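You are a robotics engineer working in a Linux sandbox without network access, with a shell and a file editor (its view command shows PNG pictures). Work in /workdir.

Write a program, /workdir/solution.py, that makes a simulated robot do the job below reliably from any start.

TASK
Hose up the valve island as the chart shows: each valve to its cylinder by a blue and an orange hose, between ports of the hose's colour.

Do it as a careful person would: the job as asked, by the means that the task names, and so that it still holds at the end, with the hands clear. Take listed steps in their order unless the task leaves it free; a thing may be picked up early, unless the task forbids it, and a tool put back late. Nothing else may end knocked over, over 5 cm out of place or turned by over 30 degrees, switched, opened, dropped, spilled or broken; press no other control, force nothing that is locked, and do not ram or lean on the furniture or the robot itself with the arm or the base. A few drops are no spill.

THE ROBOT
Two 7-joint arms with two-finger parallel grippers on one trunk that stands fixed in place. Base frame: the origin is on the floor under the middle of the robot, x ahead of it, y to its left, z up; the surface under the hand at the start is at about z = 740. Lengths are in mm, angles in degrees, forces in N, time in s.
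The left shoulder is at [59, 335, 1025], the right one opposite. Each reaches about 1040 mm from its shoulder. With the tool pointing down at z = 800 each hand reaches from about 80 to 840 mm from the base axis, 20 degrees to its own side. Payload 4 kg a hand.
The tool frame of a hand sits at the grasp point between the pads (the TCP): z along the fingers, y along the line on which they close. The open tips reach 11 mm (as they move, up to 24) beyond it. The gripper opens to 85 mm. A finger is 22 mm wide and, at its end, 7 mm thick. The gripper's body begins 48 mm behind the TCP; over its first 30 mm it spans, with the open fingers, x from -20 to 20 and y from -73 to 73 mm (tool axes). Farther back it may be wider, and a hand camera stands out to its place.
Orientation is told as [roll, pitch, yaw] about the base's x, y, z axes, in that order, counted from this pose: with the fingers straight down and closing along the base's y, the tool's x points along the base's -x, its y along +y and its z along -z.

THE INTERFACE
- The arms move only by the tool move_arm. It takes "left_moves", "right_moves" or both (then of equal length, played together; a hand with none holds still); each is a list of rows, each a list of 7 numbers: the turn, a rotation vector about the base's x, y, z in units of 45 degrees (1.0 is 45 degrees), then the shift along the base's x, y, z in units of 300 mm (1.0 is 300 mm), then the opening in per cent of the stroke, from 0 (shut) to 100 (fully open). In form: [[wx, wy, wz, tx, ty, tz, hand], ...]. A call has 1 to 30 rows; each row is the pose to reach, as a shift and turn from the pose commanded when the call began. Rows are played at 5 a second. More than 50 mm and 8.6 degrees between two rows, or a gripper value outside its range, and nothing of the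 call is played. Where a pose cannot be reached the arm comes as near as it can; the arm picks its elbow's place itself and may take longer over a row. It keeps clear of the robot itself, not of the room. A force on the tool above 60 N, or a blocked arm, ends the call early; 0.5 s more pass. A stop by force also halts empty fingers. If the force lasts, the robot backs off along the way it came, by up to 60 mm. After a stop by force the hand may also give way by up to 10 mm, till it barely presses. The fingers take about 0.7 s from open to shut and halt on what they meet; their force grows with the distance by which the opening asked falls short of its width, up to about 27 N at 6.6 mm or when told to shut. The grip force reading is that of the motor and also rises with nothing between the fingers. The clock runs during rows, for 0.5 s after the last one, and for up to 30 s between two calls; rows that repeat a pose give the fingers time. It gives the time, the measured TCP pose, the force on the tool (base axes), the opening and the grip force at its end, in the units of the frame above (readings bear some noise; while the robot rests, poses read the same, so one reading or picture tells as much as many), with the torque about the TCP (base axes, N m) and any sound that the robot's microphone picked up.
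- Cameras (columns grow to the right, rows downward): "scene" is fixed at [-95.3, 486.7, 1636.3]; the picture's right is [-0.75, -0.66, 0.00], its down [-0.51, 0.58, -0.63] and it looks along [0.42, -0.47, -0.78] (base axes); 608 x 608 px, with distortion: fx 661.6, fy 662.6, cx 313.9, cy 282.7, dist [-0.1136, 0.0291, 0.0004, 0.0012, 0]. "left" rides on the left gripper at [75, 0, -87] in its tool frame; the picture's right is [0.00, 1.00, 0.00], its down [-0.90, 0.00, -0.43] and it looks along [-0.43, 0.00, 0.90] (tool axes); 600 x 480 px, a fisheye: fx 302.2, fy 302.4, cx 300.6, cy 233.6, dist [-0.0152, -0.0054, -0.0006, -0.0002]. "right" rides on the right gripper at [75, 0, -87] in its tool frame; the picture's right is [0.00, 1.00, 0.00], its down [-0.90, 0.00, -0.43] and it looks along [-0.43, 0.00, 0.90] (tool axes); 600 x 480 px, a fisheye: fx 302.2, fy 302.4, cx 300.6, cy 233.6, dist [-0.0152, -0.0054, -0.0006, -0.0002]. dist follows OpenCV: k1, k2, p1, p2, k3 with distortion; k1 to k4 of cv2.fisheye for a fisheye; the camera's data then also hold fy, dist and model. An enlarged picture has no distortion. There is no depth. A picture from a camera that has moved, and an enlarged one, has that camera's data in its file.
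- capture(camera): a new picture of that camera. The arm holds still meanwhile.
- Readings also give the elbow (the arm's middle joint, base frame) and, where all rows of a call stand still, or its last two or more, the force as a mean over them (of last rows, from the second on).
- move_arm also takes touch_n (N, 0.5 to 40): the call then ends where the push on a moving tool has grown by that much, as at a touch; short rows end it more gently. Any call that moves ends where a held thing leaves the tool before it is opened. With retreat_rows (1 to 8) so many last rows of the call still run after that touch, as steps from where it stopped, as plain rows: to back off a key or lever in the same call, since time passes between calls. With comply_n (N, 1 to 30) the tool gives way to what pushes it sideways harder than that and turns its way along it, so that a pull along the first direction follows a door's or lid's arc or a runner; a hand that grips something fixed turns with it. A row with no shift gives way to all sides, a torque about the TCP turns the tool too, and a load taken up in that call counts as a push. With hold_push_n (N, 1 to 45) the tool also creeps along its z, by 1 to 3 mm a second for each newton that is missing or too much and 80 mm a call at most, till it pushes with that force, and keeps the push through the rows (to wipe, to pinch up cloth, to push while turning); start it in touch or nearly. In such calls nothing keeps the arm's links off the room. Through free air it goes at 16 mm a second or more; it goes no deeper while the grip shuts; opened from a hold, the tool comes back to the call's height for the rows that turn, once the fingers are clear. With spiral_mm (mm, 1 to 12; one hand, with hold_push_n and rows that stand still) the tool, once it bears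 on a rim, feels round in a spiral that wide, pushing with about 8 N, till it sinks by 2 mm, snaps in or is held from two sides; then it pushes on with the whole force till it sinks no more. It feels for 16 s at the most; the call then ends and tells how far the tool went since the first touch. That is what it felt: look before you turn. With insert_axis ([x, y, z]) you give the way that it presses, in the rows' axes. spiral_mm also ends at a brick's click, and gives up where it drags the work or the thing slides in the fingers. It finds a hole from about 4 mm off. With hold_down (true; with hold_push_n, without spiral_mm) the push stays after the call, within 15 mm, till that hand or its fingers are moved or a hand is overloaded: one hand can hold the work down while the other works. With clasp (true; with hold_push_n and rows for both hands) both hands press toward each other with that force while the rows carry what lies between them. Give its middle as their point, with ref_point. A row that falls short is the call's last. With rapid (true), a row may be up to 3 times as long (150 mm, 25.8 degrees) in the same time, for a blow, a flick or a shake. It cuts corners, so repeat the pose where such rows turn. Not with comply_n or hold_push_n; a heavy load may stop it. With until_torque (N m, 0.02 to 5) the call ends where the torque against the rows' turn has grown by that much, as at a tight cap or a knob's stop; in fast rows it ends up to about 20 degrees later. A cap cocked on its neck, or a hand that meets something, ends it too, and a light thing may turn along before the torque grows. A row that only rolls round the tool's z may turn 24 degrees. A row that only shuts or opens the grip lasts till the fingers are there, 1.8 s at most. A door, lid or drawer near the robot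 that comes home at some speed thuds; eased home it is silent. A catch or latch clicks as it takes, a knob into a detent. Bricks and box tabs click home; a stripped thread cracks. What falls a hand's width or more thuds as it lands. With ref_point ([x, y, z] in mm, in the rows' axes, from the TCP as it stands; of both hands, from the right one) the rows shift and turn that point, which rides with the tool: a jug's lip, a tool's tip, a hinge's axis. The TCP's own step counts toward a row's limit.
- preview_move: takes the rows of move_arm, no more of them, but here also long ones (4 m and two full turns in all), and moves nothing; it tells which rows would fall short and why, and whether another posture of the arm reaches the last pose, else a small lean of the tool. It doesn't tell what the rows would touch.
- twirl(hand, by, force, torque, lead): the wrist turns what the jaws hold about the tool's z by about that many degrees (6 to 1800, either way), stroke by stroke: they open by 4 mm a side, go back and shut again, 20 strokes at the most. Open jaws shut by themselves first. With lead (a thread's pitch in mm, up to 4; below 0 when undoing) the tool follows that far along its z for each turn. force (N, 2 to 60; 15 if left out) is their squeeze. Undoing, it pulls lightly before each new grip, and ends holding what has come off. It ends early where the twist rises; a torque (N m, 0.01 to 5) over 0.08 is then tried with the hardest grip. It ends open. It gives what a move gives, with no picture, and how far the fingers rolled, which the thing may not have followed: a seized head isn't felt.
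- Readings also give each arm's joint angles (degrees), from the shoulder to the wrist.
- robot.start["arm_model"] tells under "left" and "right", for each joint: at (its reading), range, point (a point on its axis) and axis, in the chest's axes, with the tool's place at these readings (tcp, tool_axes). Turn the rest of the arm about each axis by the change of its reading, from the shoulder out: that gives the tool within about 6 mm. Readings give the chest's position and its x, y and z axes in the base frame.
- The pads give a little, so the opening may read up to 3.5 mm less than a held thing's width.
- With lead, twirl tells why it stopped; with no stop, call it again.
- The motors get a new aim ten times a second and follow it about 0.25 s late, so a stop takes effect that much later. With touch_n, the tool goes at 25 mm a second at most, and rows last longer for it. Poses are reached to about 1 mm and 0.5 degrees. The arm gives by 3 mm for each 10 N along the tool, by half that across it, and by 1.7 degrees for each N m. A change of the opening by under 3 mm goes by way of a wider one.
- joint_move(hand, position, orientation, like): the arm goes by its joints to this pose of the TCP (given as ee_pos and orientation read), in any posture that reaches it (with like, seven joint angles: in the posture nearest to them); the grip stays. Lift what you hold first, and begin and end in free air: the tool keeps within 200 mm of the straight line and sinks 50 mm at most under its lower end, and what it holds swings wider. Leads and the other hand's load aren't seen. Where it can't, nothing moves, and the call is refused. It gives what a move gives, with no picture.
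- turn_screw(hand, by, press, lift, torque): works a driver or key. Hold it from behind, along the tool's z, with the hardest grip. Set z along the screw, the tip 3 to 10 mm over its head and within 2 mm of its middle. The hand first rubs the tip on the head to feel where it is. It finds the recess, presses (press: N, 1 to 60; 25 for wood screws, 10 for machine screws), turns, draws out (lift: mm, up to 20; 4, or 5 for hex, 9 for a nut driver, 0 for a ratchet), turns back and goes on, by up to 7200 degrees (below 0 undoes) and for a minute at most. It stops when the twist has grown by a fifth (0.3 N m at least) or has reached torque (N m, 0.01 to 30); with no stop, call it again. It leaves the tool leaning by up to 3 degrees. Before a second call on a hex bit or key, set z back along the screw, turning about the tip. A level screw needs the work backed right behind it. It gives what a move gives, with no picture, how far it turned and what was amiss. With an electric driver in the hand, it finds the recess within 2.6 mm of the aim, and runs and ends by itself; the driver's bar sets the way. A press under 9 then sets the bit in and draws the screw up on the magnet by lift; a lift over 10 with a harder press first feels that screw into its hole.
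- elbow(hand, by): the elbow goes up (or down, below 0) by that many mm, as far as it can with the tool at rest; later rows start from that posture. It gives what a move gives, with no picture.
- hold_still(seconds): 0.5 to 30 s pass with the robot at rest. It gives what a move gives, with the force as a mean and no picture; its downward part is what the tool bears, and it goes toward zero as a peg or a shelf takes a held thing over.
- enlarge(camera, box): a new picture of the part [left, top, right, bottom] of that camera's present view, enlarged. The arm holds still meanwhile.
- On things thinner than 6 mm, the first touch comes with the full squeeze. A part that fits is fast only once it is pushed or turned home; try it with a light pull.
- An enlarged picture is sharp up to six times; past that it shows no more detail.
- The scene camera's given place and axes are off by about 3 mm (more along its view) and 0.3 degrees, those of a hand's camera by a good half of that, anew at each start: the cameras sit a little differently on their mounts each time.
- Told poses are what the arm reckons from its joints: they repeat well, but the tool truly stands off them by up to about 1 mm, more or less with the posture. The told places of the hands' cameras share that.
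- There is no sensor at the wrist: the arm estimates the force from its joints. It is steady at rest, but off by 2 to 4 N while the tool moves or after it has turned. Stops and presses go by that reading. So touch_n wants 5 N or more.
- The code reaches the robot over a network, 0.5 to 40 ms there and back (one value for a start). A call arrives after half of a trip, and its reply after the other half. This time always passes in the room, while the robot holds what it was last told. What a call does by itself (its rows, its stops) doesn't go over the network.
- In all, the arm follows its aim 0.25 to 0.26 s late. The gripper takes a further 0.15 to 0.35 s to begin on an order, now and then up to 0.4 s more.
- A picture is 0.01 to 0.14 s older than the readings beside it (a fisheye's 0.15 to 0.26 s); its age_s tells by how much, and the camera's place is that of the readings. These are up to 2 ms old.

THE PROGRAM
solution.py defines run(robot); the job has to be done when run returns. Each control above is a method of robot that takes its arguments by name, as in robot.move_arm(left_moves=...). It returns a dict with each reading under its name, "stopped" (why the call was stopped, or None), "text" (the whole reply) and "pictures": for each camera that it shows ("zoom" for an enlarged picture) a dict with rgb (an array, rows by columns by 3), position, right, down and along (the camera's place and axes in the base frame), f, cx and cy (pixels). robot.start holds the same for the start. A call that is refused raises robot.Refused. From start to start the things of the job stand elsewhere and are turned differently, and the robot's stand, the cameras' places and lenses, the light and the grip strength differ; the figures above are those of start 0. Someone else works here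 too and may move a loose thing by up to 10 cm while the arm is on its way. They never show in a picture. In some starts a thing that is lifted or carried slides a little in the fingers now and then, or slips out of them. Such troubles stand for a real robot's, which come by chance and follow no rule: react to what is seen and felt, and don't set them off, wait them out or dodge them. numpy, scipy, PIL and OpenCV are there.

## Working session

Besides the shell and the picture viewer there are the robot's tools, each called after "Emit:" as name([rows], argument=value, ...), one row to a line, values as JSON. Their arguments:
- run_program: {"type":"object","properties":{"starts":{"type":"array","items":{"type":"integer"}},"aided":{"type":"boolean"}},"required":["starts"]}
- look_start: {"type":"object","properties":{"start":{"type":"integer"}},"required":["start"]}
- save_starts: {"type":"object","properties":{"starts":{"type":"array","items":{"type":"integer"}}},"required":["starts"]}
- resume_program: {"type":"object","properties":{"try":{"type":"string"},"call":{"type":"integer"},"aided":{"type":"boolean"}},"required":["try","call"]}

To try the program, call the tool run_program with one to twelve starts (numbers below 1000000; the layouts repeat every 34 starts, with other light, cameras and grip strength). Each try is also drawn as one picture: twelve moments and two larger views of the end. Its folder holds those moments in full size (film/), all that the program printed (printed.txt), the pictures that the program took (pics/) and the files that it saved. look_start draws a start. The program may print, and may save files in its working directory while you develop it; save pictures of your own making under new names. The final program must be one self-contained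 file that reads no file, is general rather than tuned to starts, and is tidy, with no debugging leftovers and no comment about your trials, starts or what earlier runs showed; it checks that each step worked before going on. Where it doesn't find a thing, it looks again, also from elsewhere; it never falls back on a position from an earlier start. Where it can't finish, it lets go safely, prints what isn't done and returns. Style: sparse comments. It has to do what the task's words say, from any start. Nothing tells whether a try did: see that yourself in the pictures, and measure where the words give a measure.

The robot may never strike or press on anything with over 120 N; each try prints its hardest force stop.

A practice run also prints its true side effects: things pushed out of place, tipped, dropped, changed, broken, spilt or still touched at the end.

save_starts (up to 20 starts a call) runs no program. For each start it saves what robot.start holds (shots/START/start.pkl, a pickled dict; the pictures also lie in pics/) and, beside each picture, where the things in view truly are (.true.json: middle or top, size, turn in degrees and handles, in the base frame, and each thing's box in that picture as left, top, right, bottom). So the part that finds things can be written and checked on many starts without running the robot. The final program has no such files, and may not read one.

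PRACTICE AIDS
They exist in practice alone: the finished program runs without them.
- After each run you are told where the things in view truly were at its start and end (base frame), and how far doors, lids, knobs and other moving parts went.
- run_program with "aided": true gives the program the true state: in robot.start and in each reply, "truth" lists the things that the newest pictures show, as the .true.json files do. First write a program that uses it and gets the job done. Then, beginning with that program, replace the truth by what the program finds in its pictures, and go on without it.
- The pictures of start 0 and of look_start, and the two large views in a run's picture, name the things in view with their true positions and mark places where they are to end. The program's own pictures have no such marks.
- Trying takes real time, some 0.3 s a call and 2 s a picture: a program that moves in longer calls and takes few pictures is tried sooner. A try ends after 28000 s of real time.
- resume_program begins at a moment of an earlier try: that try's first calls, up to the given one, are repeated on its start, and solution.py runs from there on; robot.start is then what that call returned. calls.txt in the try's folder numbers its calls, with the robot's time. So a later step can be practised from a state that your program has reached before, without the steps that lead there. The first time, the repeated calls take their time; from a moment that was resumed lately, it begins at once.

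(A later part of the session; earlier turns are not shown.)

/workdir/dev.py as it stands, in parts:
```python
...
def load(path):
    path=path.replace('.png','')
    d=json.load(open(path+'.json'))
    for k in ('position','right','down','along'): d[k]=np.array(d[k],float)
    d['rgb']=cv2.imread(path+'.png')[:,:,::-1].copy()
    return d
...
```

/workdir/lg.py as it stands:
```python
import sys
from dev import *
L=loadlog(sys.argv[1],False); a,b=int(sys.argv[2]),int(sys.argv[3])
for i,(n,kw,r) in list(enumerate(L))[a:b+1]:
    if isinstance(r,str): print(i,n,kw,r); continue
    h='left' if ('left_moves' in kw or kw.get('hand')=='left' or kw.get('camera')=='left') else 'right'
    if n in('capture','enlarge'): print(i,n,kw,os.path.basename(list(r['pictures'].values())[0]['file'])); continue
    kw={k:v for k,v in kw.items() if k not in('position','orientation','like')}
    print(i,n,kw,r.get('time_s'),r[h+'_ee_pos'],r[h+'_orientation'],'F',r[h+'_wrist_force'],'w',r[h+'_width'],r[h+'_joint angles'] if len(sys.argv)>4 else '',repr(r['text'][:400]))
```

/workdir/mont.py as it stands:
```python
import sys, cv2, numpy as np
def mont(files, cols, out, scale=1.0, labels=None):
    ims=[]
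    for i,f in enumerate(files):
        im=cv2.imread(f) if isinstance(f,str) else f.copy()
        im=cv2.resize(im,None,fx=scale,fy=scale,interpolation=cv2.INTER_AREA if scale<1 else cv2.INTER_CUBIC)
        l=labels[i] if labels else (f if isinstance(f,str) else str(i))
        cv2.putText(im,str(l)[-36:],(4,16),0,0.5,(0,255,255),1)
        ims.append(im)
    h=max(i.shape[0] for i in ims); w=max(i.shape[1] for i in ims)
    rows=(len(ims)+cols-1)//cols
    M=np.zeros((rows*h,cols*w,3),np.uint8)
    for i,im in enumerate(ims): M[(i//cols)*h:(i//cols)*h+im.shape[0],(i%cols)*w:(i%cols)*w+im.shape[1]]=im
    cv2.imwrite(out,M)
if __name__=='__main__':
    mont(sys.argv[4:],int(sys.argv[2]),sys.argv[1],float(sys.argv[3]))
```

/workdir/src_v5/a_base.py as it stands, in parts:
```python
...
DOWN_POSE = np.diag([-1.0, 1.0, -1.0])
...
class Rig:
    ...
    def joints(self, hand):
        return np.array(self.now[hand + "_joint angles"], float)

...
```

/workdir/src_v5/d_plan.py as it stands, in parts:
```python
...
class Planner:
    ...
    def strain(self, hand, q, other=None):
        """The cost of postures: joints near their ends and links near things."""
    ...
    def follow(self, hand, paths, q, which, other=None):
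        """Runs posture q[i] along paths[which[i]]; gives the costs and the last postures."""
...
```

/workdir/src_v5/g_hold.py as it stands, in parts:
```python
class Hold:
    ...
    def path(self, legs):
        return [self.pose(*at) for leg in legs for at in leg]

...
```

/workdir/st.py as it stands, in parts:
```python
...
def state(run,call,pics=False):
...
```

```bash
cd /workdir && cat src/e_plugs.py | sed -n 1,280p; cat runs/020_start54/dbg.txt | cut -c1-220
```

```text
class Plug:
    """A plug by the middle of its body and its axis, which points to the tip."""

    def __init__(self, colour, centre, axis, resting=True, outlines=(), misfit=0.0):
        self.colour, self.centre, self.axis = colour, centre, axis
        self.resting, self.outlines, self.misfit = resting, list(outlines), misfit

    @property
    def tail(self):
        return self.centre - (BODY / 2 + COLLAR) * self.axis


def disc(radius):
    n = int(radius)
    return (np.hypot(*np.mgrid[-n:n + 1, -n:n + 1]) <= radius).astype(np.uint8)


def direction(azimuth, elevation):
    return heading(azimuth) * np.cos(np.radians(elevation)) + UP * np.sin(np.radians(elevation))


def body_corners(x, across=CORNERS):
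    """The corners of a plug's body, from its middle, azimuth, elevation and roll; the rear ones come first."""
    axis, side = direction(x[3], x[4]), heading(x[3] + 90)
    angles = np.radians(np.arange(30, 360, 60) + x[5])[:, None]
    spokes = np.cos(angles) * side + np.sin(angles) * direction(x[3], x[4] + 90)
    return np.vstack([x[:3] + end * (BODY / 2 - BEVEL + cut) * axis + (across / 2 - 1.15 * cut) * spokes
                      for end in (-1, 1) for cut in (0.0, BEVEL)])


def held_marks(x):
    """The body's corners, its width being x[6], and then the ends of the collar's two edges as seen from the back."""
    axes = np.array([direction(x[3], x[4]), heading(x[3] + 90), direction(x[3], x[4] + 90)])
    base, end = -BODY / 2, -BODY / 2 - COLLAR
    marks = np.array([(base, 1.5, 4.0), (base, -1.5, 4.0), (end, -1.2, 2.0), (end, 1.2, 2.0)])
    return np.vstack([body_corners(x, x[6]), x[:3] + marks @ axes])


class Outline:
    """The body of a plug near centre as one view shows it, in mm across the line of sight."""

    WAYS = np.array([heading(a)[:2] for a in range(0, 360, 15)])
    SIZE, HALF = 0.25, 112

    def __init__(self, view, colour, centre):
        self.view, self.colour, self.centre = view, colour, centre
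        self.sight, self.range = unit(centre - view.origin), norm(centre - view.origin)
        right = unit(np.cross(view.axes[1], self.sight))
        self.plane = np.array([right, np.cross(self.sight, right)])
        self.blur = np.clip(self.range / 330, 0.45, 1.4)
        steps = np.arange(-self.HALF, self.HALF + 1) * self.SIZE
        points = centre + np.stack(np.meshgrid(steps, steps), -1) @ self.plane
        other = "blue" if colour == "orange" else "orange"
        mask, across = ((view.sample(view.tint(c), points) > 0.5).astype(np.uint8) for c in (colour, other))
        across = cv2.dilate(across, disc(1.2 / self.SIZE))
        mask |= cv2.morphologyEx(mask, cv2.MORPH_CLOSE, disc(4.5 / self.SIZE)) & across
        core = cv2.morphologyEx(mask, cv2.MORPH_OPEN, disc(4.5 / self.SIZE))
        labels = cv2.connectedComponents(core)[1]
        near = labels[self.HALF - 24:self.HALF + 25, self.HALF - 24:self.HALF + 25]
        self.found = bool(near.any() and view.shows(centre, 15))
        if self.found:
            body = (labels == np.bincount(near[near > 0]).argmax()).astype(np.uint8)
            body = cv2.dilate(body, disc(1.3 / self.SIZE)) & mask
            spots = (np.argwhere(body)[:, ::-1] - self.HALF) * self.SIZE
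            self.extent = (spots @ self.WAYS.T).max(0) + 0.3
            self.middle = centre + spots.mean(0) @ self.plane
            self.full = max(np.median(view.sample(view.chroma(colour), points[body > 0][::7])), 0.1)

    def project(self, corners):
        rays = corners - self.view.origin
        return (rays * (self.range / (rays @ self.sight))[:, None]) @ self.plane.T

    def rough_error(self, corners):
        return (self.project(corners) @ self.WAYS.T).max(0) - self.extent

    def edges(self, corners, reach):
        """Looks across the model's outline for the body's edge; gives the samples' errors as a function."""
        spots = self.project(corners)
        hull = cv2.convexHull(spots[:24].astype(np.float32), returnPoints=False).ravel()
        sides = list(zip(hull, np.roll(hull, -1)))
        if len(spots) > 24:
            sides = [side for side in sides if max(side) >= 12] + 3 * [(25, 24), (27, 26)]
        mixes, normals, pick = [], [], np.eye(len(spots))
        for i, j in sides:
            n = int(norm(spots[j] - spots[i]) / (0.9 * self.blur))
            mixes += [pick[i] + (pick[j] - pick[i]) * k / n for k in range(1, n)]
            normals += [unit(spots[j] - spots[i])[::-1] * [1, -1]] * (n - 1)
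        mixes, normals = np.array(mixes), np.array(normals)
        offsets = np.arange(-reach - 1.2 * self.blur, reach + 1.2 * self.blur, self.blur / 6)
        at = self.centre + ((mixes @ spots)[:, None] + normals[:, None] * offsets[:, None]) @ self.plane
        fall = -np.gradient(self.view.sample(self.view.chroma(self.colour), at), axis=1) / self.full
        liking = (np.abs(offsets) <= reach) * (1 - 0.3 * np.abs(offsets) / reach)
        peak = offsets[(ndimage.gaussian_filter1d(fall, 1.5) * liking).argmax(1)]
        fall = np.maximum(fall, 0) ** 2 * (np.abs(offsets - peak[:, None]) < self.blur)
        edge = ((mixes @ spots) * normals).sum(1) + fall @ offsets / (fall.sum(1) + 1e-9)
        trust = np.clip(np.sqrt(fall).sum(1) / 0.35 - 0.4, 0, 1)
        return lambda moved: ((mixes @ self.project(moved)) * normals).sum(1) - edge, trust


def refine(outlines, shape, x):
    """Fits the numbers x, from which shape makes a body's corners, to the edges; also gives the share of edge missed."""
    x, blur = np.append(x, 0.0), np.mean([o.blur for o in outlines])
    # The last number lets two views disagree across the plane of their lines of sight.
    slack = np.array([[0.5], [-0.5]]) * unit(np.cross(outlines[0].sight, outlines[-1].sight))
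    for reach in (3.0, 3.0, 2.0, 1.5 * blur, blur, blur, blur):
        functions, trust = zip(*(o.edges(shape(x[:-1]) + x[-1] * s, reach) for o, s in zip(outlines, slack)))
        errors = [np.concatenate([f(shape(y[:-1]) + y[-1] * s) for f, s in zip(functions, slack)])
                  for y in x + 0.01 * np.eye(len(x) + 1, len(x), -1)]
        slope = (np.array(errors[1:]) - errors[0]).T / 0.01
        weight = np.concatenate(trust) / (1 + (errors[0] / (0.25 * reach)) ** 2) ** 2
        x -= np.linalg.solve(slope.T @ (slope * weight[:, None]) + 0.002 * np.eye(len(x)), slope.T @ (weight * errors[0]))
    return x[:-1], 1 - np.mean(np.concatenate(trust) / (1 + (errors[0] / (0.5 * blur)) ** 2))


def fit_plug(colour, outlines, centre, table):
    """The plug that has these outlines; one that nearly rests on the table is taken to do so."""
    tries = [np.array([*centre, a, e, 0.0]) for e in (0, 15, 35, 55, 75) for a in range(0, 360, 15 + e // 3)]
    tries.sort(key=lambda x: sum(np.abs(o.rough_error(body_corners(x))).sum() for o in outlines))
    lying = next(x for x in tries if x[4] == 0)
    fits = [refine(outlines, body_corners, x) for x in [lying] + [x for x in tries if x[4]][:2]]
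    x, misfit = min(fits, key=lambda fit: fit[1] + abs(fit[0][4]) / 500)
    resting = x[2] - table - FLATS / 2 < 4 + 2 * outlines[0].blur and abs(x[4]) < 22
    dbg_raw = x
    if resting:
        tilt = x[4] * (abs(x[4]) > 7 * max(outlines[0].blur / 0.7, 1))
        z = table + FLATS / 2 + 0.1 * abs(tilt)
        y = refine(outlines, lambda y: body_corners(np.array([*y[:2], z, y[2], tilt, 0])), x[[0, 1, 3]])[0]
        x = np.array([*y[:2], z, y[2], tilt])
    plug = Plug(colour, x[:3], direction(x[3], x[4]), resting, outlines, misfit)
    plug.dbg_raw = dbg_raw
    plug.axis = plug.axis * tip_side(plug)
    return plug


def tip_side(plug):
    """1 if the plug's axis points to its steel stem, -1 if to its hose."""
    if abs(plug.axis[2]) > 0.8:
        return -np.sign(plug.axis[2])
    along = BODY / 2 + np.linspace(COLLAR + 1.0, STEM - 1.0, 6)
    ends = plug.centre + np.array([1, -1])[:, None, None] * along[:, None] * plug.axis
    front, back = np.mean([o.view.sample(o.view.tint(plug.colour), ends).mean(1) for o in plug.outlines], 0)
    return 1 if back > front else -1


def blob_rays(view, colour, grid, z):
    """Lines of sight to coloured patches that are thicker than a hose."""
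    mask = (view.sample(view.tint(colour), grid.points(z)) > 0.5).astype(np.uint8)
    depth = cv2.GaussianBlur(cv2.distanceTransform(mask, cv2.DIST_L2, 5), (0, 0), 1.5) * grid.size
    outlines = [Outline(view, colour, grid.point(*at, z)) for at in peaks(depth, 4.3, int(20 / grid.size))]
    middles = []
    for outline in outlines:
        if outline.found and all(norm(outline.middle - m) > 7 for m in middles):
            middles.append(outline.middle)
    return [unit(m - view.origin) for m in middles]


def crossing(views, a, b):
    """Where the lines of sight a and b of two views meet, and by how much they miss each other."""
    s, t = np.linalg.lstsq(np.column_stack([a, -b]), views[1].origin - views[0].origin, rcond=None)[0]
    p, q = views[0].origin + s * a, views[1].origin + t * b
    return (p + q) / 2, norm(p - q)


def find_plugs(views, grid, table):
    """The plugs that two views show, in whatever pose."""
    plugs = []
    for colour in COLOURS:
        rays = [blob_rays(view, colour, grid, table + FLATS / 2) for view in views]
        matches = []
        for (i, a), (j, b) in itertools.product(*map(enumerate, rays)):
            centre, gap = crossing(views, a, b)
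            if gap < 5 and -8 < centre[2] - table < 190:
                matches.append((abs(centre[2] - table - FLATS / 2), i, j, centre))
        used = set()
        for _, i, j, centre in sorted(matches, key=lambda m: m[0]):
            if (0, i) in used or (1, j) in used:
                continue
            outlines = [Outline(view, colour, centre) for view in views]
            if all(o.found for o in outlines):
                plug = fit_plug(colour, outlines, centre, table)
                if plug.misfit < 0.6:
                    plugs.append(plug)
                    used |= {(0, i), (1, j)}
    return plugs


def shared_tint(views, colour, points):
    """The tint at these points in the views that show them, the weakest counting most; -1 if none does."""
    tints = np.array([np.where(v.shows(points), v.sample(v.tint(colour), points), np.nan) for v in views])
    seen = np.isfinite(tints)
    tints = np.minimum(np.where(seen, tints, 0) / 0.65, 1)
    mean = tints.sum(0) / np.maximum(seen.sum(0), 1)
    return np.where(seen.any(0), 0.5 * mean + 0.5 * np.where(seen, tints, 1).min(0), -1.0)


def trace_hose(views, plug, table):
    """Follows a plug's hose through space; gives its points and their tints."""
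    step, width = 5.0, 600
    bends = np.array([[0.0, 0.0]] + [r * heading(a + 100 * r)[:2] for r in (0.06, 0.17, 0.33) for a in range(0, 360, 45)])
    at = plug.tail + np.array(list(itertools.product((-1.0, 0.0, 1.0), (-1.0, 0.0, 1.0), (-2.0, 0.0, 2.0))))
    way, cost, history = np.tile(-plug.axis, (len(at), 1)), np.zeros(len(at)), []
    for _ in range(int(HOSE / step)):
        side = unit(np.cross(way, UP + [0.01, 0.0, 0.0]))
        ways = unit(way[:, None] + bends @ np.stack([side, np.cross(side, way)], 1))
        places = at[:, None] + step * ways
        tint = shared_tint(views, plug.colour, places)
        costs = cost[:, None] + np.where(tint < 0, 0.45, 1 - tint) + np.minimum(8 * norm(bends) ** 2, 1.4 * norm(bends))
        costs += np.maximum(table + 1 - places[..., 2], 0) / 5 + (places[..., 2] - table) / 3000
        order = np.argsort(costs.ravel())[:8 * width]
        cells = np.round(np.hstack([places.reshape(-1, 3)[order] / [2, 2, 4], ways.reshape(-1, 3)[order] / 0.15]))
        keep = order[np.sort(np.unique(cells @ np.pi ** np.arange(0, 12, 2), return_index=True)[1])[:width]]
        at, way, cost = places.reshape(-1, 3)[keep], ways.reshape(-1, 3)[keep], costs.ravel()[keep]
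        history.append((at, keep // len(bends), tint.ravel()[keep]))
    line, tints, i = [], [], 0
    for at, parents, tint in history[::-1]:
        line.insert(0, at[i])
        tints.insert(0, tint[i])
        i = parents[i]
    return np.array(line), np.array(tints)


def without(points, plug, hose=None):
    """Those of the points that lie off the plug and, if it is given, off its hose and that hose's other plug."""
    off, axis = level(points - plug.centre), unit(level(plug.axis))
    keep = (np.abs(off @ axis) > BODY / 2 + 3) | (np.abs(off @ np.cross(UP, axis)) > CORNERS / 2 + 2)
    if hose is not None and len(points):
        keep &= cKDTree(hose[:, :2]).query(points[:, :2])[0] > 5
        keep &= norm(level(points - far_end(hose))) > 22
    return points[keep]


def far_end(hose):
    return hose[-1] + (COLLAR + BODY / 2) * unit(hose[-1] - hose[-4])


class Sight:
    """What pairs of views show: the loose plugs, and the hoses on the table as a cloud of points."""

    def __init__(self, bench):
        self.bench, self.views, self.plugs, self.clutter = bench, [], [], np.zeros((0, 3))

    def add(self, views, spot, radius, heights=(2.5,)):
        bench = self.bench
        self.views += views
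        grid = Grid(spot, bench.ahead, (-radius, radius), (-radius, radius), 1.0)
        ports = bench.pairs.reshape(-1, 3)
        for plug in find_plugs(views, grid, bench.table):
            off = plug.centre - ports
            in_port = (norm(off[:, :2]) < 12) & (off[:, 2] < 8 + 20 * (abs(plug.axis[2]) > 0.7))
            twin = next((p for p in self.plugs if norm(p.centre - plug.centre) < 11), None)
            plug.range = norm(level(plug.centre - spot))
            if not in_port.any() and not bench.chart.covers(plug.centre) and (twin is None or plug.range < twin.range):
                self.plugs = [p for p in self.plugs if p is not twin] + [plug]

        def in_view(points):
            return views[0].shows(points) & views[1].shows(points) & (np.abs((points - spot) @ bench.axes[:2].T) < radius).all(-1)

        clouds = []
        for points in (grid.points(bench.table + height) for height in heights):
            tint = np.maximum(shared_tint(views, "blue", points), shared_tint(views, "orange", points))
            clouds.append(points[in_view(points) & (tint > 0.8)])
        self.clutter = np.vstack([self.clutter] + clouds)
        bench.clutter = np.vstack([bench.clutter[~in_view(bench.clutter)], clouds[0]])
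        return self

    def obstacles(self, plug):
        """Balls (x, y, z, radius) for all but this plug."""
        points = without(self.clutter, plug)
        balls = [[*(p.centre + t * p.axis), r] for p in self.plugs if norm(p.centre - plug.centre) > 11
                 for t, r in ((-16, 4), (-6, 8), (6, 8), (16, 3.5), (22, 3.5))]
        return np.vstack([np.column_stack([points, np.ones(len(points))]), np.reshape(balls, (-1, 4))])

    def hindrance(self, plug):
        """The cost of taking up this plug as it lies."""
        room = finger_room(SLANTED[0].pose(plug.centre, unit(plug.axis + 1e-3)), self.obstacles(plug), 24)
        return 2 * max(4 - room, 0) + 8 * (not plug.resting)
[18 55s] calibration 0.05 [0.1 0.2 0.1] [3 4 8 8 8 8 8 8 6 7 4 6]
[18 55s] bench [469.9 -49.7   0. ] 739.7 [3 4 8 8 8 8 8 8 6 7 4 6]
[31 82s] lines right 0 [[[[320.0, 149.0, 942.0], [296.0, 23.0, 943.0]], [[284.0, 154.0, 884.0], [261.0, 29.0, 885.0]], [[251.0, 161.0, 823.0], [228.0, 36.0, 824.0]]], [[[308.0, 150.0, 922.0], [283.0, 26.0, 923.0]], [[273
[33 84s] chart [[40, 97, 68, 67, 42, 44], [71, 57, 50, 50, 97, 65], [40, 59, 98, 74, 43, 46], [61, 46, 53, 47, 40, 95], [41, 65, 74, 97, 42, 42], [95, 45, 47, 47, 39, 48]]
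[33 84s] chart [[40, 98, 67, 67, 41, 45], [71, 56, 49, 49, 96, 65], [40, 60, 97, 74, 42, 45], [61, 46, 53, 47, 40, 93], [41, 67, 76, 98, 42, 43], [96, 46, 47, 47, 40, 48]]
[33 84s] hoses [[(2, 'blue'), (5, 'blue')], [(1, 'blue'), (4, 'blue')], [(3, 'blue'), (0, 'blue')], [(2, 'orange'), (5, 'orange')], [(1, 'orange'), (4, 'orange')], [(3, 'orange'), (0, 'orange')]]
[51 119s]   landings (2, 'blue') [15.   2.4  2.1  2.1  2.2  1.9  1.6  1.5  1.4  1.4  1.3  1.3  1.3  1.3  1.3  2.5  2.6  1.4  1.5  1.6  2.3  2.1 15. ]
[51 119s]   landings (5, 'blue') [15.   4.   3.9  3.7  3.5  3.4  3.3  3.1  2.2  1.9  1.2  1.1  1.   1.   0.9  0.9  0.9  0.8  0.8  0.8  0.8  0.8 15. ]
[51 119s]   cand [-29.  394.5 746.7] 2.48 7.22
[51 119s]   cand [-73.4 429.8 746.7] 2.48 7.9
[51 119s]   cand [-146.7  528.8  746.7] 2.48 12.04
[51 119s]   cand [-110.8   39.   746.7] 2.48 10.67
[51 119s]   cand [-155.5   75.1  746.7] 2.48 11.86
[51 119s] LEAD right (5, 'blue') [-29.  394.5 746.7] rest [-138.   -37.7    0. ] room 48.99 back -130.03 7.22 0
[56 158s] close True [745.7  76.9   2.5  -3.2] [ 1.5 -0.1  0. ] [6.8 6.8 6.8]
[57 158s] preview every row is in reach
[62 165s] in hand [-0.4 -0.2  2.5 -0.1  0.1 15.4] 0.26 15.6
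[70 195s] in hand [-0.5  0.   2.2  1.2  0.3 15.5] 0.3 15.6
[72 198s] touch [-0.3  0.5  5.4] [-0.7  1.1 -4.1] and): the force on the tool changed
[75 202s] bore down 3 [ 0.3  0.  -4. ] [ 1.2 -0.3  7.5] 15.6 snap
[77 204s] seated at [11.9  0.1  0.5]
[81 211s]    obs done
[85 215s]   cand [-124.2  -53.6  746.7] [-1.   0.2  0. ] True 244.94 19.9 1.0 834.69 off 21.06 doubt 0.61
[85 215s] TRAIL right (2, 'blue') back 154.97 1.67 0
[90 234s] close True [747.8 349.4   6.7   3.1] [ 1.1 -0.   0. ] [4.5 5.9 6. ]
[91 234s] preview every row is in reach
[96 241s] in hand [ 1.1 -0.3  5.8 -0.4 -0.1 15.2] 0.26 15.6
[100 252s] in hand [ 1.  -0.3  5.5 -0.2 -0.9 15. ] 0.46 15.6
[102 256s] touch [-0.8  0.4  6.6] [ 1.  -1.8  0.8] and): the force on the tool changed
[107 261s] bore down 5 [ 0.6 -0.4 -5.9] [ 1.1  0.6 16. ] 15.6 snap
[109 264s] seated at [12.7 -0.2  0.4]
[113 270s]    obs done
[131 297s]   landings (1, 'blue') [15.   1.1  1.1  1.1  1.   1.1  1.   0.9  0.8  0.8  1.1  0.9  0.8  0.9  0.9  0.9  1.   1.   1.1  1.2  1.3  2.1 15. ]
[131 297s]   landings (4, 'blue') [15.   3.1  2.7  2.5  2.6  2.5  2.3  2.3  1.4  1.2  1.2  1.1  1.   1.   0.9  0.9  0.8  0.8  0.8  0.8  0.8  0.8 15. ]
[131 297s]   cand [-73.  429.6 746.7] 1.09 10.27
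[131 297s]   cand [-155.1   75.6  746.7] 1.09 8.09
[131 297s]   cand [-146.7  528.7  746.7] 4.44 13.15
[131 297s]   cand [-90.8 169.9 746.7] 4.44 14.77
[131 297s] LEAD left (4, 'blue') [-155.1   75.6  746.7] rest [-157.7   37.8    0. ] room 62.15 back 179.97 8.09 0
[137 338s] close True [746.9 257.1  -0.7   6.5] [1.  0.9 0. ] [7.2 7.2 7.2]
[138 338s] preview every row is in reach
[143 345s] in hand [-0.  -0.4  2.  -0.5 -0.7 15.3] 0.18 15.6
[152 376s] in hand [-0.2 -0.3  1.6 -0.4 -1.  15.2] 0.24 15.6
[154 379s] touch [0.5 0.9 6.4] [-0.1 -1.2  0.6] nd): the force on the tool changed 
[158 384s] bore down 4 [-0.1  0.1 -5. ] [ 0.3 -0.2  8.7] 15.6 snap
[160 386s] seated at [12.4  0.6  0.4]
[163 391s] withdraw None [inf inf inf inf inf inf inf inf inf inf inf inf inf inf inf inf]
[164 391s]    obs done
[168 399s]   cand [-61.6 107.8 746.7] [-0.2  1.   0. ] True 268.03 47.6 1.0 842.18 off 118.83 doubt 2.14
[168 399s] START OVER
[168 399s]    REFUSED joint_move it found no way there; nothing moved
[170 408s]    REFUSED joint_move it found no way there; nothing moved
[172 411s]    REFUSED joint_move it found no way there; nothing moved
[174 413s]    REFUSED joint_move it found no way there; nothing moved
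[176 417s]    REFUSED joint_move it found no way there; nothing moved
[178 419s]    REFUSED joint_move it found no way there; nothing moved
[183 425s]   cand [-62.5 109.  746.7] [-0.3  0.9  0. ] True 269.47 60.91 0.99 843.56 off 118.83 doubt 2.41
[183 425s] START OVER
[183 425s]    REFUSED joint_move it found no way there; nothing moved
[185 432s]    REFUSED joint_move it found no way there; nothing moved
[187 434s]    REFUSED joint_move it found no way there; nothing moved
[189 437s]    REFUSED joint_move it found no way there; nothing moved
[191 440s]    REFUSED joint_move it found no way there; nothing moved
[193 443s]    REFUSED joint_move it found no way there; nothing moved
[198 449s]   cand [-62.7 108.3 746.7] [-0.3  1.   0. ] True 268.91 57.23 0.98 849.99 off 118.32 doubt 2.33
[198 449s] START OVER
[198 449s]    REFUSED joint_move it found no way there; nothing moved
[200 456s]    REFUSED joint_move it found no way there; nothing moved
[202 458s]    REFUSED joint_move it found no way there; nothing moved
[204 461s]    REFUSED joint_move it found no way there; nothing moved
[206 464s]    REFUSED joint_move it found no way there; nothing moved
[208 467s]    REFUSED joint_move it found no way there; nothing moved
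[213 473s]   cand [-62.9 109.1 746.7] [-0.3  0.9  0. ] True 269.68 60.02 0.99 842.76 off 118.58 doubt 2.39
[213 473s] START OVER
[213 473s]    REFUSED joint_move it found no way there; nothing moved
[215 479s]    REFUSED joint_move it found no way there; nothing moved
[217 482s]    REFUSED joint_move it found no way there; nothing moved
[219 484s]    REFUSED joint_move it found no way there; nothing moved
[221 488s]    REFUSED joint_move it found no way there; nothing moved
[223 490s]    REFUSED joint_move it found no way there; nothing moved
[223 490s] Traceback (most recent call last):
  File "solution.py", line 1820, in run
    job.work()
    ~~~~~~~~^^
  File "solution.py", line 1792, in work
    self.lay_hose(ports)
    ~~~~~~~~~~~~~^^^^^^^
  File "solution.py", line 1784, in lay_hose
    raise GiveUp(f"the free end of a {colour} hose could not be put in")
<run_path>.GiveUp: the free end of a blue hose could not be put in
```

```bash
cd /workdir && python3 lg.py 020_start54 136 170 j | cut -c1-260; ls runs/020_start54 runs/020_start54/film; cat pics.py
```

```text
136 move_arm {'left_moves': 4} 337.7 [290.4, 44.2, 856.5] [-0.3, 30.0, 76.9] F [-0.7, -0.6, -0.5] w 85.1 [40.4, 23.7, 17.3, 132.8, -67.9, 39.5, 138.2] "left joints allow a turn about the tool's z of: [40.0, -320.0]"
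137 enlarge {'camera': 'left', 'box': [179, 183, 348, 352]} 164_zoom.png
runs/020_start54:
calls.txt
dbg.txt
film
film.png
log.json
pics
printed.txt
solution.py

runs/020_start54/film:
00_0s.png
01_23s.png
02_41s.png
03_73s.png
04_103s.png
05_155s.png
06_186s.png
07_231s.png
08_274s.png
09_373s.png
10_443s.png
11_494s.png
import sys
from dev import *
from mont import mont
fs=[];lab=[];C={}
for a in sys.argv[4:]:
    s,i=a.split(':'); i=int(i); run=sys.argv[1]+'_start'+s
    if run not in C: C[run]=loadlog(run,False)
    L=C[run]
    while L[i][0] not in('capture','enlarge'): i-=1
    fs.append(list(L[i][2]['pictures'].values())[0]['file']); lab.append(f"{s}:{i} {L[i][1]['camera']}")
mont(fs,int(sys.argv[2]),'tmp/a.png',float(sys.argv[3]),lab)Traceback (most recent call last):
  File "/workdir/lg.py", line 9, in <module>
    print(i,n,kw,r.get('time_s'),r[h+'_ee_pos'],r[h+'_orientation'],'F',r[h+'_wrist_force'],'w',r[h+'_width'],r[h+'_joint angles'] if len(sys.argv)>4 else '',repr(r['text'][:400]))
                                 ~^^^^^^^^^^^^^
KeyError: 'left_ee_pos'
```

```bash
cd /workdir && for s in 70 71 73 75 76 77 78 53 55 56 57; do echo "== $s"; grep -E "SHIFT|START OVER|REFUSED|CARRY|withdraw|bad grip|no room|not there|cannot go|would fall|felt|thumb|take out|failed|not seated|descent|still missing|nothing" runs/020_start$s/dbg.txt | grep -v preview | cut -c1-170; done
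```

```text
== 70
[240 544s] felt [ 2.4 -1.   0.7]  13.9
[498 1082s] still missing []
== 71
[505 1087s] still missing []
== 73
[85 199s] SHIFT right [-145.4  -49.9  746.8] [-138.   -37.7    0. ] 6.5
[531 1129s] still missing []
== 75
[52 110s] SHIFT right [-190.  -420.7  746.8] [-190. -600.    0.] 4.92
[192 459s] felt [ 1.6 -3.4 -0.5] snap 13.6
[202 471s] SHIFT left [-144.7   69.9  748. ] [-213.  -58.    0.] 2.41
[365 835s] felt [ 1.9 -2.8  0.1] snap 15.6
[466 1056s] felt [-1.2 -2.8  0.5]  14.4
[506 1155s] felt [-0.3 -0.6  4.7]  15.6
[556 1233s] still missing []
== 76
[104 264s] felt [1. 0. 4.]  15.6
[155 396s] felt [ 5.  -0.9  5.8]  13.9
[190 459s] felt [-1.2 -2.7  4.3]  15.6
[320 749s] felt [-1.5 -1.5  4.9]  15.6
[348 791s] CARRY STOP stopped in row 20 (right hand): the held thing left the tool; the commanded pose is now the measured one 0.0 [-109.3 -188.5  901.3]
[351 795s]    obs failed
[373 838s] felt [ 5.1 -3.2  4.6]  15.6
[449 1003s] felt [-0.8 -3.9  5. ]  13.9
[454 1013s] felt [-0.1 -3.4  4. ]  13.7
[456 1015s]    obs not seated
[484 1068s] felt [ 2.8 -3.3  5.5]  15.6
[527 1168s] felt [-5.2 -3.   7.6]  15.6
[547 1192s] thumb at [-0.6  0.7  0.3]
[575 1253s] felt [ 0.8 -0.  -1. ]  13.7
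[591 1274s] still missing []
== 77
[506 1067s] still missing []
== 78
[75 200s] felt [ 3.2 -1.6  5.8]  15.6
[139 338s] no room
[213 503s] felt [ 2.  -1.5 -1.6] snap 13.6
[359 843s] felt [ 0.8 -1.   4.4]  15.6
[428 1003s] felt [ 0.4 -2.2  4.4]  15.6
[498 1152s] felt [ 3.4 -1.   5.1]  15.6
[518 1178s] still missing []
== 53
[156 371s] felt [ 1.3  0.1 -2.7] snap 13.6
[447 1013s] felt [4.1 1.7 7.4]  15.9
[500 1095s] still missing []
== 55
[104 247s] felt [ 0.2 -1.1  4. ]  15.6
[183 414s] in hand: nothing
[186 427s] felt [ 0.7 -2.3  1.1]  15.6
[506 1073s] still missing []
== 56
[489 1044s] still missing []
== 57
[189 422s] felt [ 0.9  0.7 -0.6] snap 15.1
[287 638s]    REFUSED joint_move it found no way there; nothing moved
[442 953s] descent fell short [24.3 -5.1 44.1]
[442 953s] bad grip 35.5
[444 957s] withdraw fell short [0.3 0.6 3.1 3.4 5.2 5.5 5.8 6.1 2.7 3.  5.5 5.8 7.6 7.9 8.2 8.5]
[528 1112s] still missing []
```

```bash
cd /workdir && cat lg.py; python3 - <<'E'
import json
for run,a,b in(('020_start54',138,182),('020_start57',430,450)):
    L=json.load(open(f'runs/{run}/log.json'))
    print(run)
    for i in range(a,b):
        n,kw,r=L[i]
        if isinstance(r,str): print(i,n,kw,r); continue
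        h='left' if ('left_moves' in kw or kw.get('hand')=='left') else 'right'
        if h+'_ee_pos' not in r or n in('enlarge','capture'): print(i,n,kw.get('camera'),r['text'][:200] if n=='preview_move' else ''); continue
        print(i,n,h,kw.get(h+'_moves'),r['time_s'],r[h+'_ee_pos'],r[h+'_orientation'],r[h+'_width'],r[h+'_joint angles'],r.get('stopped'))
E
```

```text
import sys
from dev import *
L=loadlog(sys.argv[1],False); a,b=int(sys.argv[2]),int(sys.argv[3])
for i,(n,kw,r) in list(enumerate(L))[a:b+1]:
    if isinstance(r,str): print(i,n,kw,r); continue
    h='left' if ('left_moves' in kw or kw.get('hand')=='left' or kw.get('camera')=='left') else 'right'
    if n in('capture','enlarge'): print(i,n,kw,os.path.basename(list(r['pictures'].values())[0]['file'])); continue
    kw={k:v for k,v in kw.items() if k not in('position','orientation','like')}
    print(i,n,kw,r.get('time_s'),r[h+'_ee_pos'],r[h+'_orientation'],'F',r[h+'_wrist_force'],'w',r[h+'_width'],r[h+'_joint angles'] if len(sys.argv)>4 else '',repr(r['text'][:400]))
020_start54
138 preview_move None every row is in reach
139 move_arm left 4 339.9 [318.5, 38.7, 783.1] [0.0, 29.8, 77.5] 31.5 [36.1, 37.9, 14.1, 130.5, -83.8, 37.9, 156.7] None
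140 move_arm left 7 341.8 [318.9, 38.8, 767.0] [-0.1, 30.3, 77.0] 31.5 [35.0, 41.0, 13.3, 130.4, -87.8, 38.2, 162.2] None
141 move_arm left 3 343.4 [318.9, 38.8, 767.1] [-0.1, 30.3, 77.0] 15.6 [35.0, 40.9, 13.3, 130.4, -87.8, 38.2, 162.2] None
142 move_arm left 4 344.7 [318.9, 38.3, 796.7] [-0.1, 30.3, 76.9] 15.6 [35.8, 35.8, 14.3, 130.0, -80.0, 38.6, 153.3] None
143 enlarge left 
144 move_arm left 23 349.9 [330.8, 334.7, 1080.1] [0.4, 30.0, 77.2] 15.6 [13.7, 6.7, 46.0, 102.7, -25.0, 95.3, 138.6] None
145 move_arm left 11 352.6 [330.8, 334.1, 1127.8] [-0.1, 29.9, 77.5] 15.6 [14.1, 4.1, 45.2, 95.9, -24.5, 102.0, 133.3] None
146 move_arm left 19 357.0 [318.8, -17.1, 1128.3] [-0.3, 30.0, 137.5] 15.6 [-27.8, -12.5, -70.0, 101.2, -12.7, 53.3, 2.4] None
147 move_arm left 11 359.7 [322.1, -20.2, 1087.9] [0.1, 30.1, 138.3] 15.6 [-34.9, -11.0, -79.3, 107.0, -11.6, 45.2, 0.6] None
148 move_arm left 15 363.2 [429.8, -116.6, 1039.8] [0.4, 30.1, 138.0] 15.6 [-90.0, -28.5, -119.2, 91.7, -37.4, 46.6, 22.6] None
149 move_arm left 21 367.9 [418.7, -159.3, 974.4] [-32.9, -12.7, 77.3] 15.6 [-89.5, -43.0, -137.0, 76.5, 4.9, 53.9, 44.0] None
150 move_arm left 21 372.7 [405.0, -190.8, 901.7] [0.1, -59.8, -0.2] 15.6 [-92.0, -50.6, -164.6, 89.2, 67.3, 51.7, 51.3] None
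151 move_arm left 13 375.8 [489.5, -190.1, 837.5] [0.1, -60.3, -0.1] 15.6 [-93.3, -61.9, -150.7, 84.6, 63.3, 36.4, 51.4] None
152 enlarge left 
153 move_arm left 5 377.5 [489.8, -190.5, 826.8] [0.2, -59.8, -0.2] 15.6 [-93.5, -62.9, -150.6, 84.2, 63.0, 35.8, 51.1] None
154 move_arm left 7 379.3 [490.2, -189.4, 817.4] [0.3, -60.1, 0.0] 15.6 [-93.1, -64.3, -150.0, 84.0, 62.8, 35.4, 50.0] stopped in row 7 (left hand): the force on the tool changed by as much as was asked; the commanded pose now lies on the row's line, as far along as the tool got
155 move_arm left 3 380.4 [490.1, -189.4, 817.4] [0.2, -60.3, 0.1] 15.6 [-92.9, -64.5, -149.8, 83.9, 62.7, 35.5, 49.8] None
156 move_arm left 3 381.5 [489.7, -189.4, 816.9] [0.4, -60.2, -0.3] 15.6 [-92.9, -64.5, -149.7, 84.1, 62.9, 35.1, 49.8] None
157 move_arm left 3 382.7 [489.8, -188.9, 816.0] [-0.8, -60.3, 0.4] 15.6 [-92.5, -64.6, -148.9, 84.8, 63.5, 34.0, 48.4] None
158 move_arm left 3 383.8 [490.1, -189.3, 812.4] [0.0, -60.0, -0.1] 15.6 [-92.8, -64.9, -149.3, 84.2, 63.0, 34.5, 49.2] None
159 move_arm left 3 384.9 [490.2, -189.3, 812.4] [0.0, -59.9, -0.1] 15.6 [-92.8, -64.8, -149.4, 84.2, 62.8, 34.5, 49.4] None
160 move_arm left 3 386.0 [490.1, -189.3, 812.4] [0.1, -60.0, -0.1] 15.6 [-92.8, -64.9, -149.3, 84.2, 62.8, 34.5, 49.4] None
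161 move_arm left 3 387.7 [490.1, -189.3, 812.4] [0.1, -60.0, -0.1] 27.2 [-92.8, -64.9, -149.3, 84.2, 62.8, 34.5, 49.4] None
162 move_arm left 6 389.4 [447.5, -190.0, 832.8] [0.1, -59.9, -0.1] 27.2 [-88.8, -61.4, -150.7, 87.1, 61.5, 38.3, 49.6] None
163 move_arm left 5 391.4 [378.9, -190.0, 912.7] [0.1, -59.9, -0.1] 27.2 [-90.7, -48.9, -167.4, 90.0, 67.1, 55.6, 50.7] None
164 enlarge scene 
165 joint_move left None 397.1 [404.3, -99.0, 1051.3] [6.2, 1.5, 0.9] 27.2 [-111.6, -45.0, -130.0, 47.8, -28.8, 102.7, 146.5] None
166 enlarge left 
167 move_arm left 7 399.1 [457.4, 0.7, 1035.1] [-2.8, 15.2, 29.3] 27.2 [-126.5, -39.8, -127.5, 64.8, -42.0, 99.0, 141.9] None
168 enlarge left 
169 joint_move {'hand': 'left', 'position': [404.68155245341643, -190.211232436637, 901.6914647774308], 'orientation': [-4.6590156466750734e-18, -60.000000000029985, -0.026987507755412393], 'like': [-92.0, -50.6, -164.6, 89.2, 67.3, 51.7, 51.3]} it found no way there; nothing moved
170 joint_move left None 408.2 [299.9, 409.9, 1219.8] [0.0, 0.0, 180.0] 27.2 [0.1, -7.4, 15.1, 81.1, 2.0, 106.1, 15.5] None
171 joint_move {'hand': 'left', 'position': [404.68155245341643, -190.211232436637, 901.6914647774308], 'orientation': [-4.6590156466750734e-18, -60.000000000029985, -0.026987507755412393], 'like': [-92.0, -50.6, -164.6, 89.2, 67.3, 51.7, 51.3]} it found no way there; nothing moved
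172 joint_move left None 410.8 [267.5, 399.0, 1178.9] [6.2, -5.1, 143.5] 27.2 [3.9, -7.7, 18.0, 89.5, 2.4, 105.9, 50.5] None
173 joint_move {'hand': 'left', 'position': [404.68155245341643, -190.211232436637, 901.6914647774308], 'orientation': [-4.6590156466750734e-18, -60.000000000029985, -0.026987507755412393], 'like': [-92.0, -50.6, -164.6, 89.2, 67.3, 51.7, 51.3]} it found no way there; nothing moved
174 joint_move left None 413.3 [267.4, 399.2, 1179.0] [1.9, -8.0, 179.5] 27.2 [-0.3, -7.3, 14.6, 89.2, 2.1, 106.1, 15.4] None
175 joint_move {'hand': 'left', 'position': [404.68155245341643, -190.211232436637, 901.6914647774308], 'orientation': [-4.6590156466750734e-18, -60.000000000029985, -0.026987507755412393], 'like': [-92.0, -50.6, -164.6, 89.2, 67.3, 51.7, 51.3]} it found no way there; nothing moved
176 joint_move left None 416.8 [525.4, 469.2, 1271.5] [-39.2, 26.8, 134.1] 27.2 [3.2, -7.6, 17.7, 89.4, 2.9, 51.6, 50.6] None
177 joint_move {'hand': 'left', 'position': [404.68155245341643, -190.211232436637, 901.6914647774308], 'orientation': [-4.6590156466750734e-18, -60.000000000029985, -0.026987507755412393], 'like': [-92.0, -50.6, -164.6, 89.2, 67.3, 51.7, 51.3]} it found no way there; nothing moved
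178 joint_move left None 419.3 [525.3, 469.9, 1271.6] [-15.5, 44.1, 173.1] 27.2 [-1.4, -7.4, 14.3, 89.3, 1.0, 51.6, 16.5] None
179 joint_move {'hand': 'left', 'position': [404.68155245341643, -190.211232436637, 901.6914647774308], 'orientation': [-4.6590156466750734e-18, -60.000000000029985, -0.026987507755412393], 'like': [-92.0, -50.6, -164.6, 89.2, 67.3, 51.7, 51.3]} it found no way there; nothing moved
180 move_arm left 17 423.4 [371.8, -45.3, 1054.2] [-2.2, -1.1, 59.9] 27.2 [40.8, 24.7, -16.8, 74.6, 9.1, 80.3, 62.6] None
181 enlarge left 
020_start57
430 move_arm right 5 916.2 [477.0, -519.8, 1052.4] [0.1, -1.3, 180.0] 27.1 [-6.7, 22.3, 26.6, 79.1, -9.1, 81.9, 33.0] None
431 enlarge right 
432 move_arm right 9 919.2 [385.9, -220.5, 1034.8] [-0.2, 15.9, -180.0] 27.1 [25.9, -4.0, 1.8, 114.9, 7.8, 54.7, -27.7] None
433 enlarge right 
434 move_arm right 5 920.9 [477.4, -221.2, 1052.4] [0.0, -1.5, -179.7] 27.1 [19.1, 18.0, 7.0, 83.6, -2.5, 79.9, -11.7] None
435 enlarge right 
436 joint_move right None 948.2 [542.6, -176.7, 966.8] [0.1, 30.0, -93.8] 27.1 [-33.6, 41.2, -57.5, 90.6, 6.3, 54.4, 69.8] None
437 move_arm right 5 949.8 [515.1, -174.6, 856.5] [-0.4, 30.1, -93.9] 85.2 [-32.1, 48.2, -52.1, 103.3, 10.8, 36.8, 71.2] None
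438 enlarge right 
439 move_arm right 4 951.1 [570.9, -178.0, 857.5] [0.2, 29.8, -94.1] 85.2 [-28.7, 51.9, -50.2, 92.4, 11.7, 42.8, 71.8] None
440 enlarge right 
441 preview_move None every row is in reach
442 move_arm right 4 953.0 [567.5, -181.4, 811.0] [6.6, 30.6, -91.6] 35.5 [-29.8, 54.5, -48.1, 100.6, 15.3, 28.1, 73.5] None
443 move_arm right 3 955.0 [569.7, -181.8, 811.5] [6.8, 30.4, -91.5] 31.7 [-29.6, 54.3, -47.9, 100.4, 15.4, 28.1, 73.4] None
444 move_arm right 9 957.3 [503.5, -196.3, 970.9] [-5.5, -0.4, -95.3] 27.6 [-7.9, 34.0, -39.7, 82.3, 18.8, 76.2, 51.7] None
445 move_arm right 11 960.2 [451.3, -584.6, 1043.6] [8.4, 7.1, -88.5] 27.6 [-69.1, 27.0, -45.7, 81.3, 9.1, 75.1, 116.4] None
446 enlarge right 
447 move_arm right 5 962.0 [541.0, -583.4, 1043.6] [-8.4, 7.0, -91.4] 27.6 [-41.1, 46.8, -36.0, 43.3, 20.9, 105.4, 105.5] None
448 enlarge right 
449 move_arm right 9 965.1 [451.2, -284.3, 1044.0] [8.1, 6.9, -88.2] 27.6 [-42.2, 11.9, -51.8, 99.6, 3.9, 64.1, 81.6] None
```

```bash
cd /workdir && python3 - <<'E'
import json
L=json.load(open('runs/020_start57/log.json'))
for i in (439,442,443,444,436):
    n,kw,r=L[i]; print(i,r['right_wrist_force'],r['right_elbow'],r['left_ee_pos'],r['left_elbow'],r['left_joint angles'],repr(r['text']))
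E
sed -n '/^\[43[0-9] /,/^\[47[0-9] /p' runs/020_start57/dbg.txt | cut -c1-200; tail -5 runs/020_start57/printed.txt
```

```text
439 [0.8, -0.8, -2.4] [344.1, -494.0, 1288.0] [299.9, 410.3, 1220.4] [8.0, 335.9, 1442.0] [0.9, -7.4, 15.7, 81.0, 2.2, 106.2, 15.4] "right joints allow a turn about the tool's z of: [300.0, -140.0]"
442 [19.9, -5.3, 38.9] [351.0, -505.0, 1272.8] [299.4, 410.3, 1220.5] [8.0, 335.9, 1442.0] [0.9, -7.4, 15.7, 81.0, 2.2, 106.2, 15.4] "right joints allow a turn about the tool's z of: [310.0, -140.0]"
443 [20.9, -6.5, 43.9] [351.1, -503.9, 1274.1] [299.4, 410.3, 1220.5] [8.0, 335.9, 1442.0] [0.9, -7.4, 15.7, 81.0, 2.2, 106.2, 15.4] "right joints allow a turn about the tool's z of: [310.0, -140.0]"
444 [1.9, -0.5, -1.3] [288.9, -368.8, 1376.1] [299.9, 410.2, 1220.4] [8.0, 335.9, 1442.0] [0.9, -7.4, 15.7, 81.0, 2.2, 106.2, 15.4] "right joints allow a turn about the tool's z of: [300.0, -160.0]"
436 [3.7, -0.1, -1.7] [283.0, -488.0, 1345.0] [299.9, 410.2, 1220.4] [8.0, 335.9, 1442.0] [0.9, -7.4, 15.7, 81.0, 2.2, 106.2, 15.4] ''
[435 921s]   landings (3, 'orange') [1.6 1.5 1.4 1.4 1.3 1.2 1.2 1.2 1.2 1.2 1.  0.8 0.7 0.7 0.7 0.6 0.6 0.6 0.7 0.8 0.9 1.1 1.2]
[435 921s]   landings (0, 'orange') [ 2.4  1.9  1.8  1.6  1.2  0.8  0.7  0.7  0.6  0.6  0.6  0.6  0.6  0.6  0.6  0.8  1.   1.   1.   1.   1.   1.1 15. ]
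[435 921s]   cand [-100.1 -478.   746.7] 1.25 5.24
[435 921s]   cand [ -77.1 -114.8  746.7] 1.25 3.34
[435 921s] LEAD right (0, 'orange') [ -77.1 -114.8  746.7] rest [-178.   -12.6    0. ] room 142.13 back 154.92 3.34 0
[440 951s] close True [746.9  86.2  -0.7   4.5] [0.3 0.1 0. ] [6.7 6.7 6.7]
[441 951s] preview every row is in reach
[442 953s] descent fell short [24.3 -5.1 44.1]
[442 953s] bad grip 35.5
[444 957s] withdraw fell short [0.3 0.6 3.1 3.4 5.2 5.5 5.8 6.1 2.7 3.  5.5 5.8 7.6 7.9 8.2 8.5]
[452 967s]   cand [ -99.1 -478.3  746.7] 1.25 5.52
[452 967s]   cand [ -76.3 -114.7  746.7] 1.25 9.18
[452 967s] LEAD right (0, 'orange') [ -99.1 -478.3  746.7] rest [-178.   -12.6    0. ] room 142.13 back 154.92 5.52 0
[457 984s] close True [744.9 266.2   2.   -2.5] [-1.   0.5  0. ] [7.1 7.1 7.1]
[458 984s] preview every row is in reach
[463 990s] in hand [-0.1 -0.7  1.6  0.1  1.9 16.6] 0.37 15.6
[473 1026s] in hand [-0.3 -0.8  1.1 -1.1  1.6 16.1] 0.4 15.6
```

```bash
cd /workdir && cat > t46.py <<'E'
from st import *
job,L,V=state('020_start54',142); P=job.plan; b=job.bench
h='left'
def pose(r):
    return np.array(r[h+'_ee_pos'],float), Rotation.from_euler('xyz',r[h+'_orientation'],degrees=True).as_matrix()@DOWN_POSE
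q=job.rig.joints(h)[None]; p0=job.rig.pose(h)
np.set_printoptions(precision=0,suppress=True)
print(P.arms[h].low,P.arms[h].high)
for i in (144,145,146,147,148,149,150,151):
    r=L[i][2]; p1=pose(r)
    w,q=P.follow(h,[[p0,p1]],q,np.array([0]),P.parked['right'])
    real=np.array(r[h+'_joint angles'])
    print(i,w.round(1).tolist(),q[0],real,P.strain(h,real[None],P.parked['right']).round(1).tolist(), r['left_elbow'])
    p0=p1
E
python3 t46.py; python3 - <<'E'
import sys; sys.path.insert(0,'/workdir')
from mont import mont
import os; os.chdir('/workdir')
mont(['runs/020_start54/film/09_373s.png','runs/020_start54/film/10_443s.png'],2,'tmp/a.png',1.0,['373','443'])
E
```

```text
[-175. -126. -175.    2. -175. -117. -175.] [175. 126. 175. 145. 175. 117. 175.]
144 [0.2] [ 10.   6.  42. 103. -25.  95. 138.] [ 14.   7.  46. 103. -25.  95. 139.] [0.0] [114.0, 324.0, 1442.1]
145 [0.0] [ 11.   4.  42.  96. -24. 102. 133.] [ 14.   4.  45.  96. -24. 102. 133.] [0.0] [94.9, 329.1, 1444.0]
146 [5.2] [ 22.  -4. -34. 102.   7.  52. -17.] [-28. -12. -70. 101. -13.  53.   2.] [5.6] [-30.1, 293.0, 1434.0]
147 [4.2] [ 22.  -1. -36. 108.  10.  45. -22.] [-35. -11. -79. 107. -12.  45.   1.] [1.6] [-17.1, 289.1, 1436.9]
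148 [1.1] [ 29.  22. -33.  92.  29.  43. -32.] [ -90.  -28. -119.   92.  -37.   47.   23.] [3.2] [45.2, 124.2, 1391.9]
149 [0.0] [ 53.  41. -31.  77.  58.  73.   8.] [ -90.  -43. -137.   76.    5.   54.   44.] [inf] [40.8, 40.0, 1329.8]
150 [0.4] [ 67.  53. -24.  89.  87.  77.  44.] [ -92.  -51. -165.   89.   67.   52.   51.] [inf] [53.1, 3.0, 1290.0]
151 [0.0] [ 62.  61. -20.  85.  95.  70.  43.] [ -93.  -62. -151.   85.   63.   36.   51.] [inf] [63.9, -43.0, 1220.0]
```

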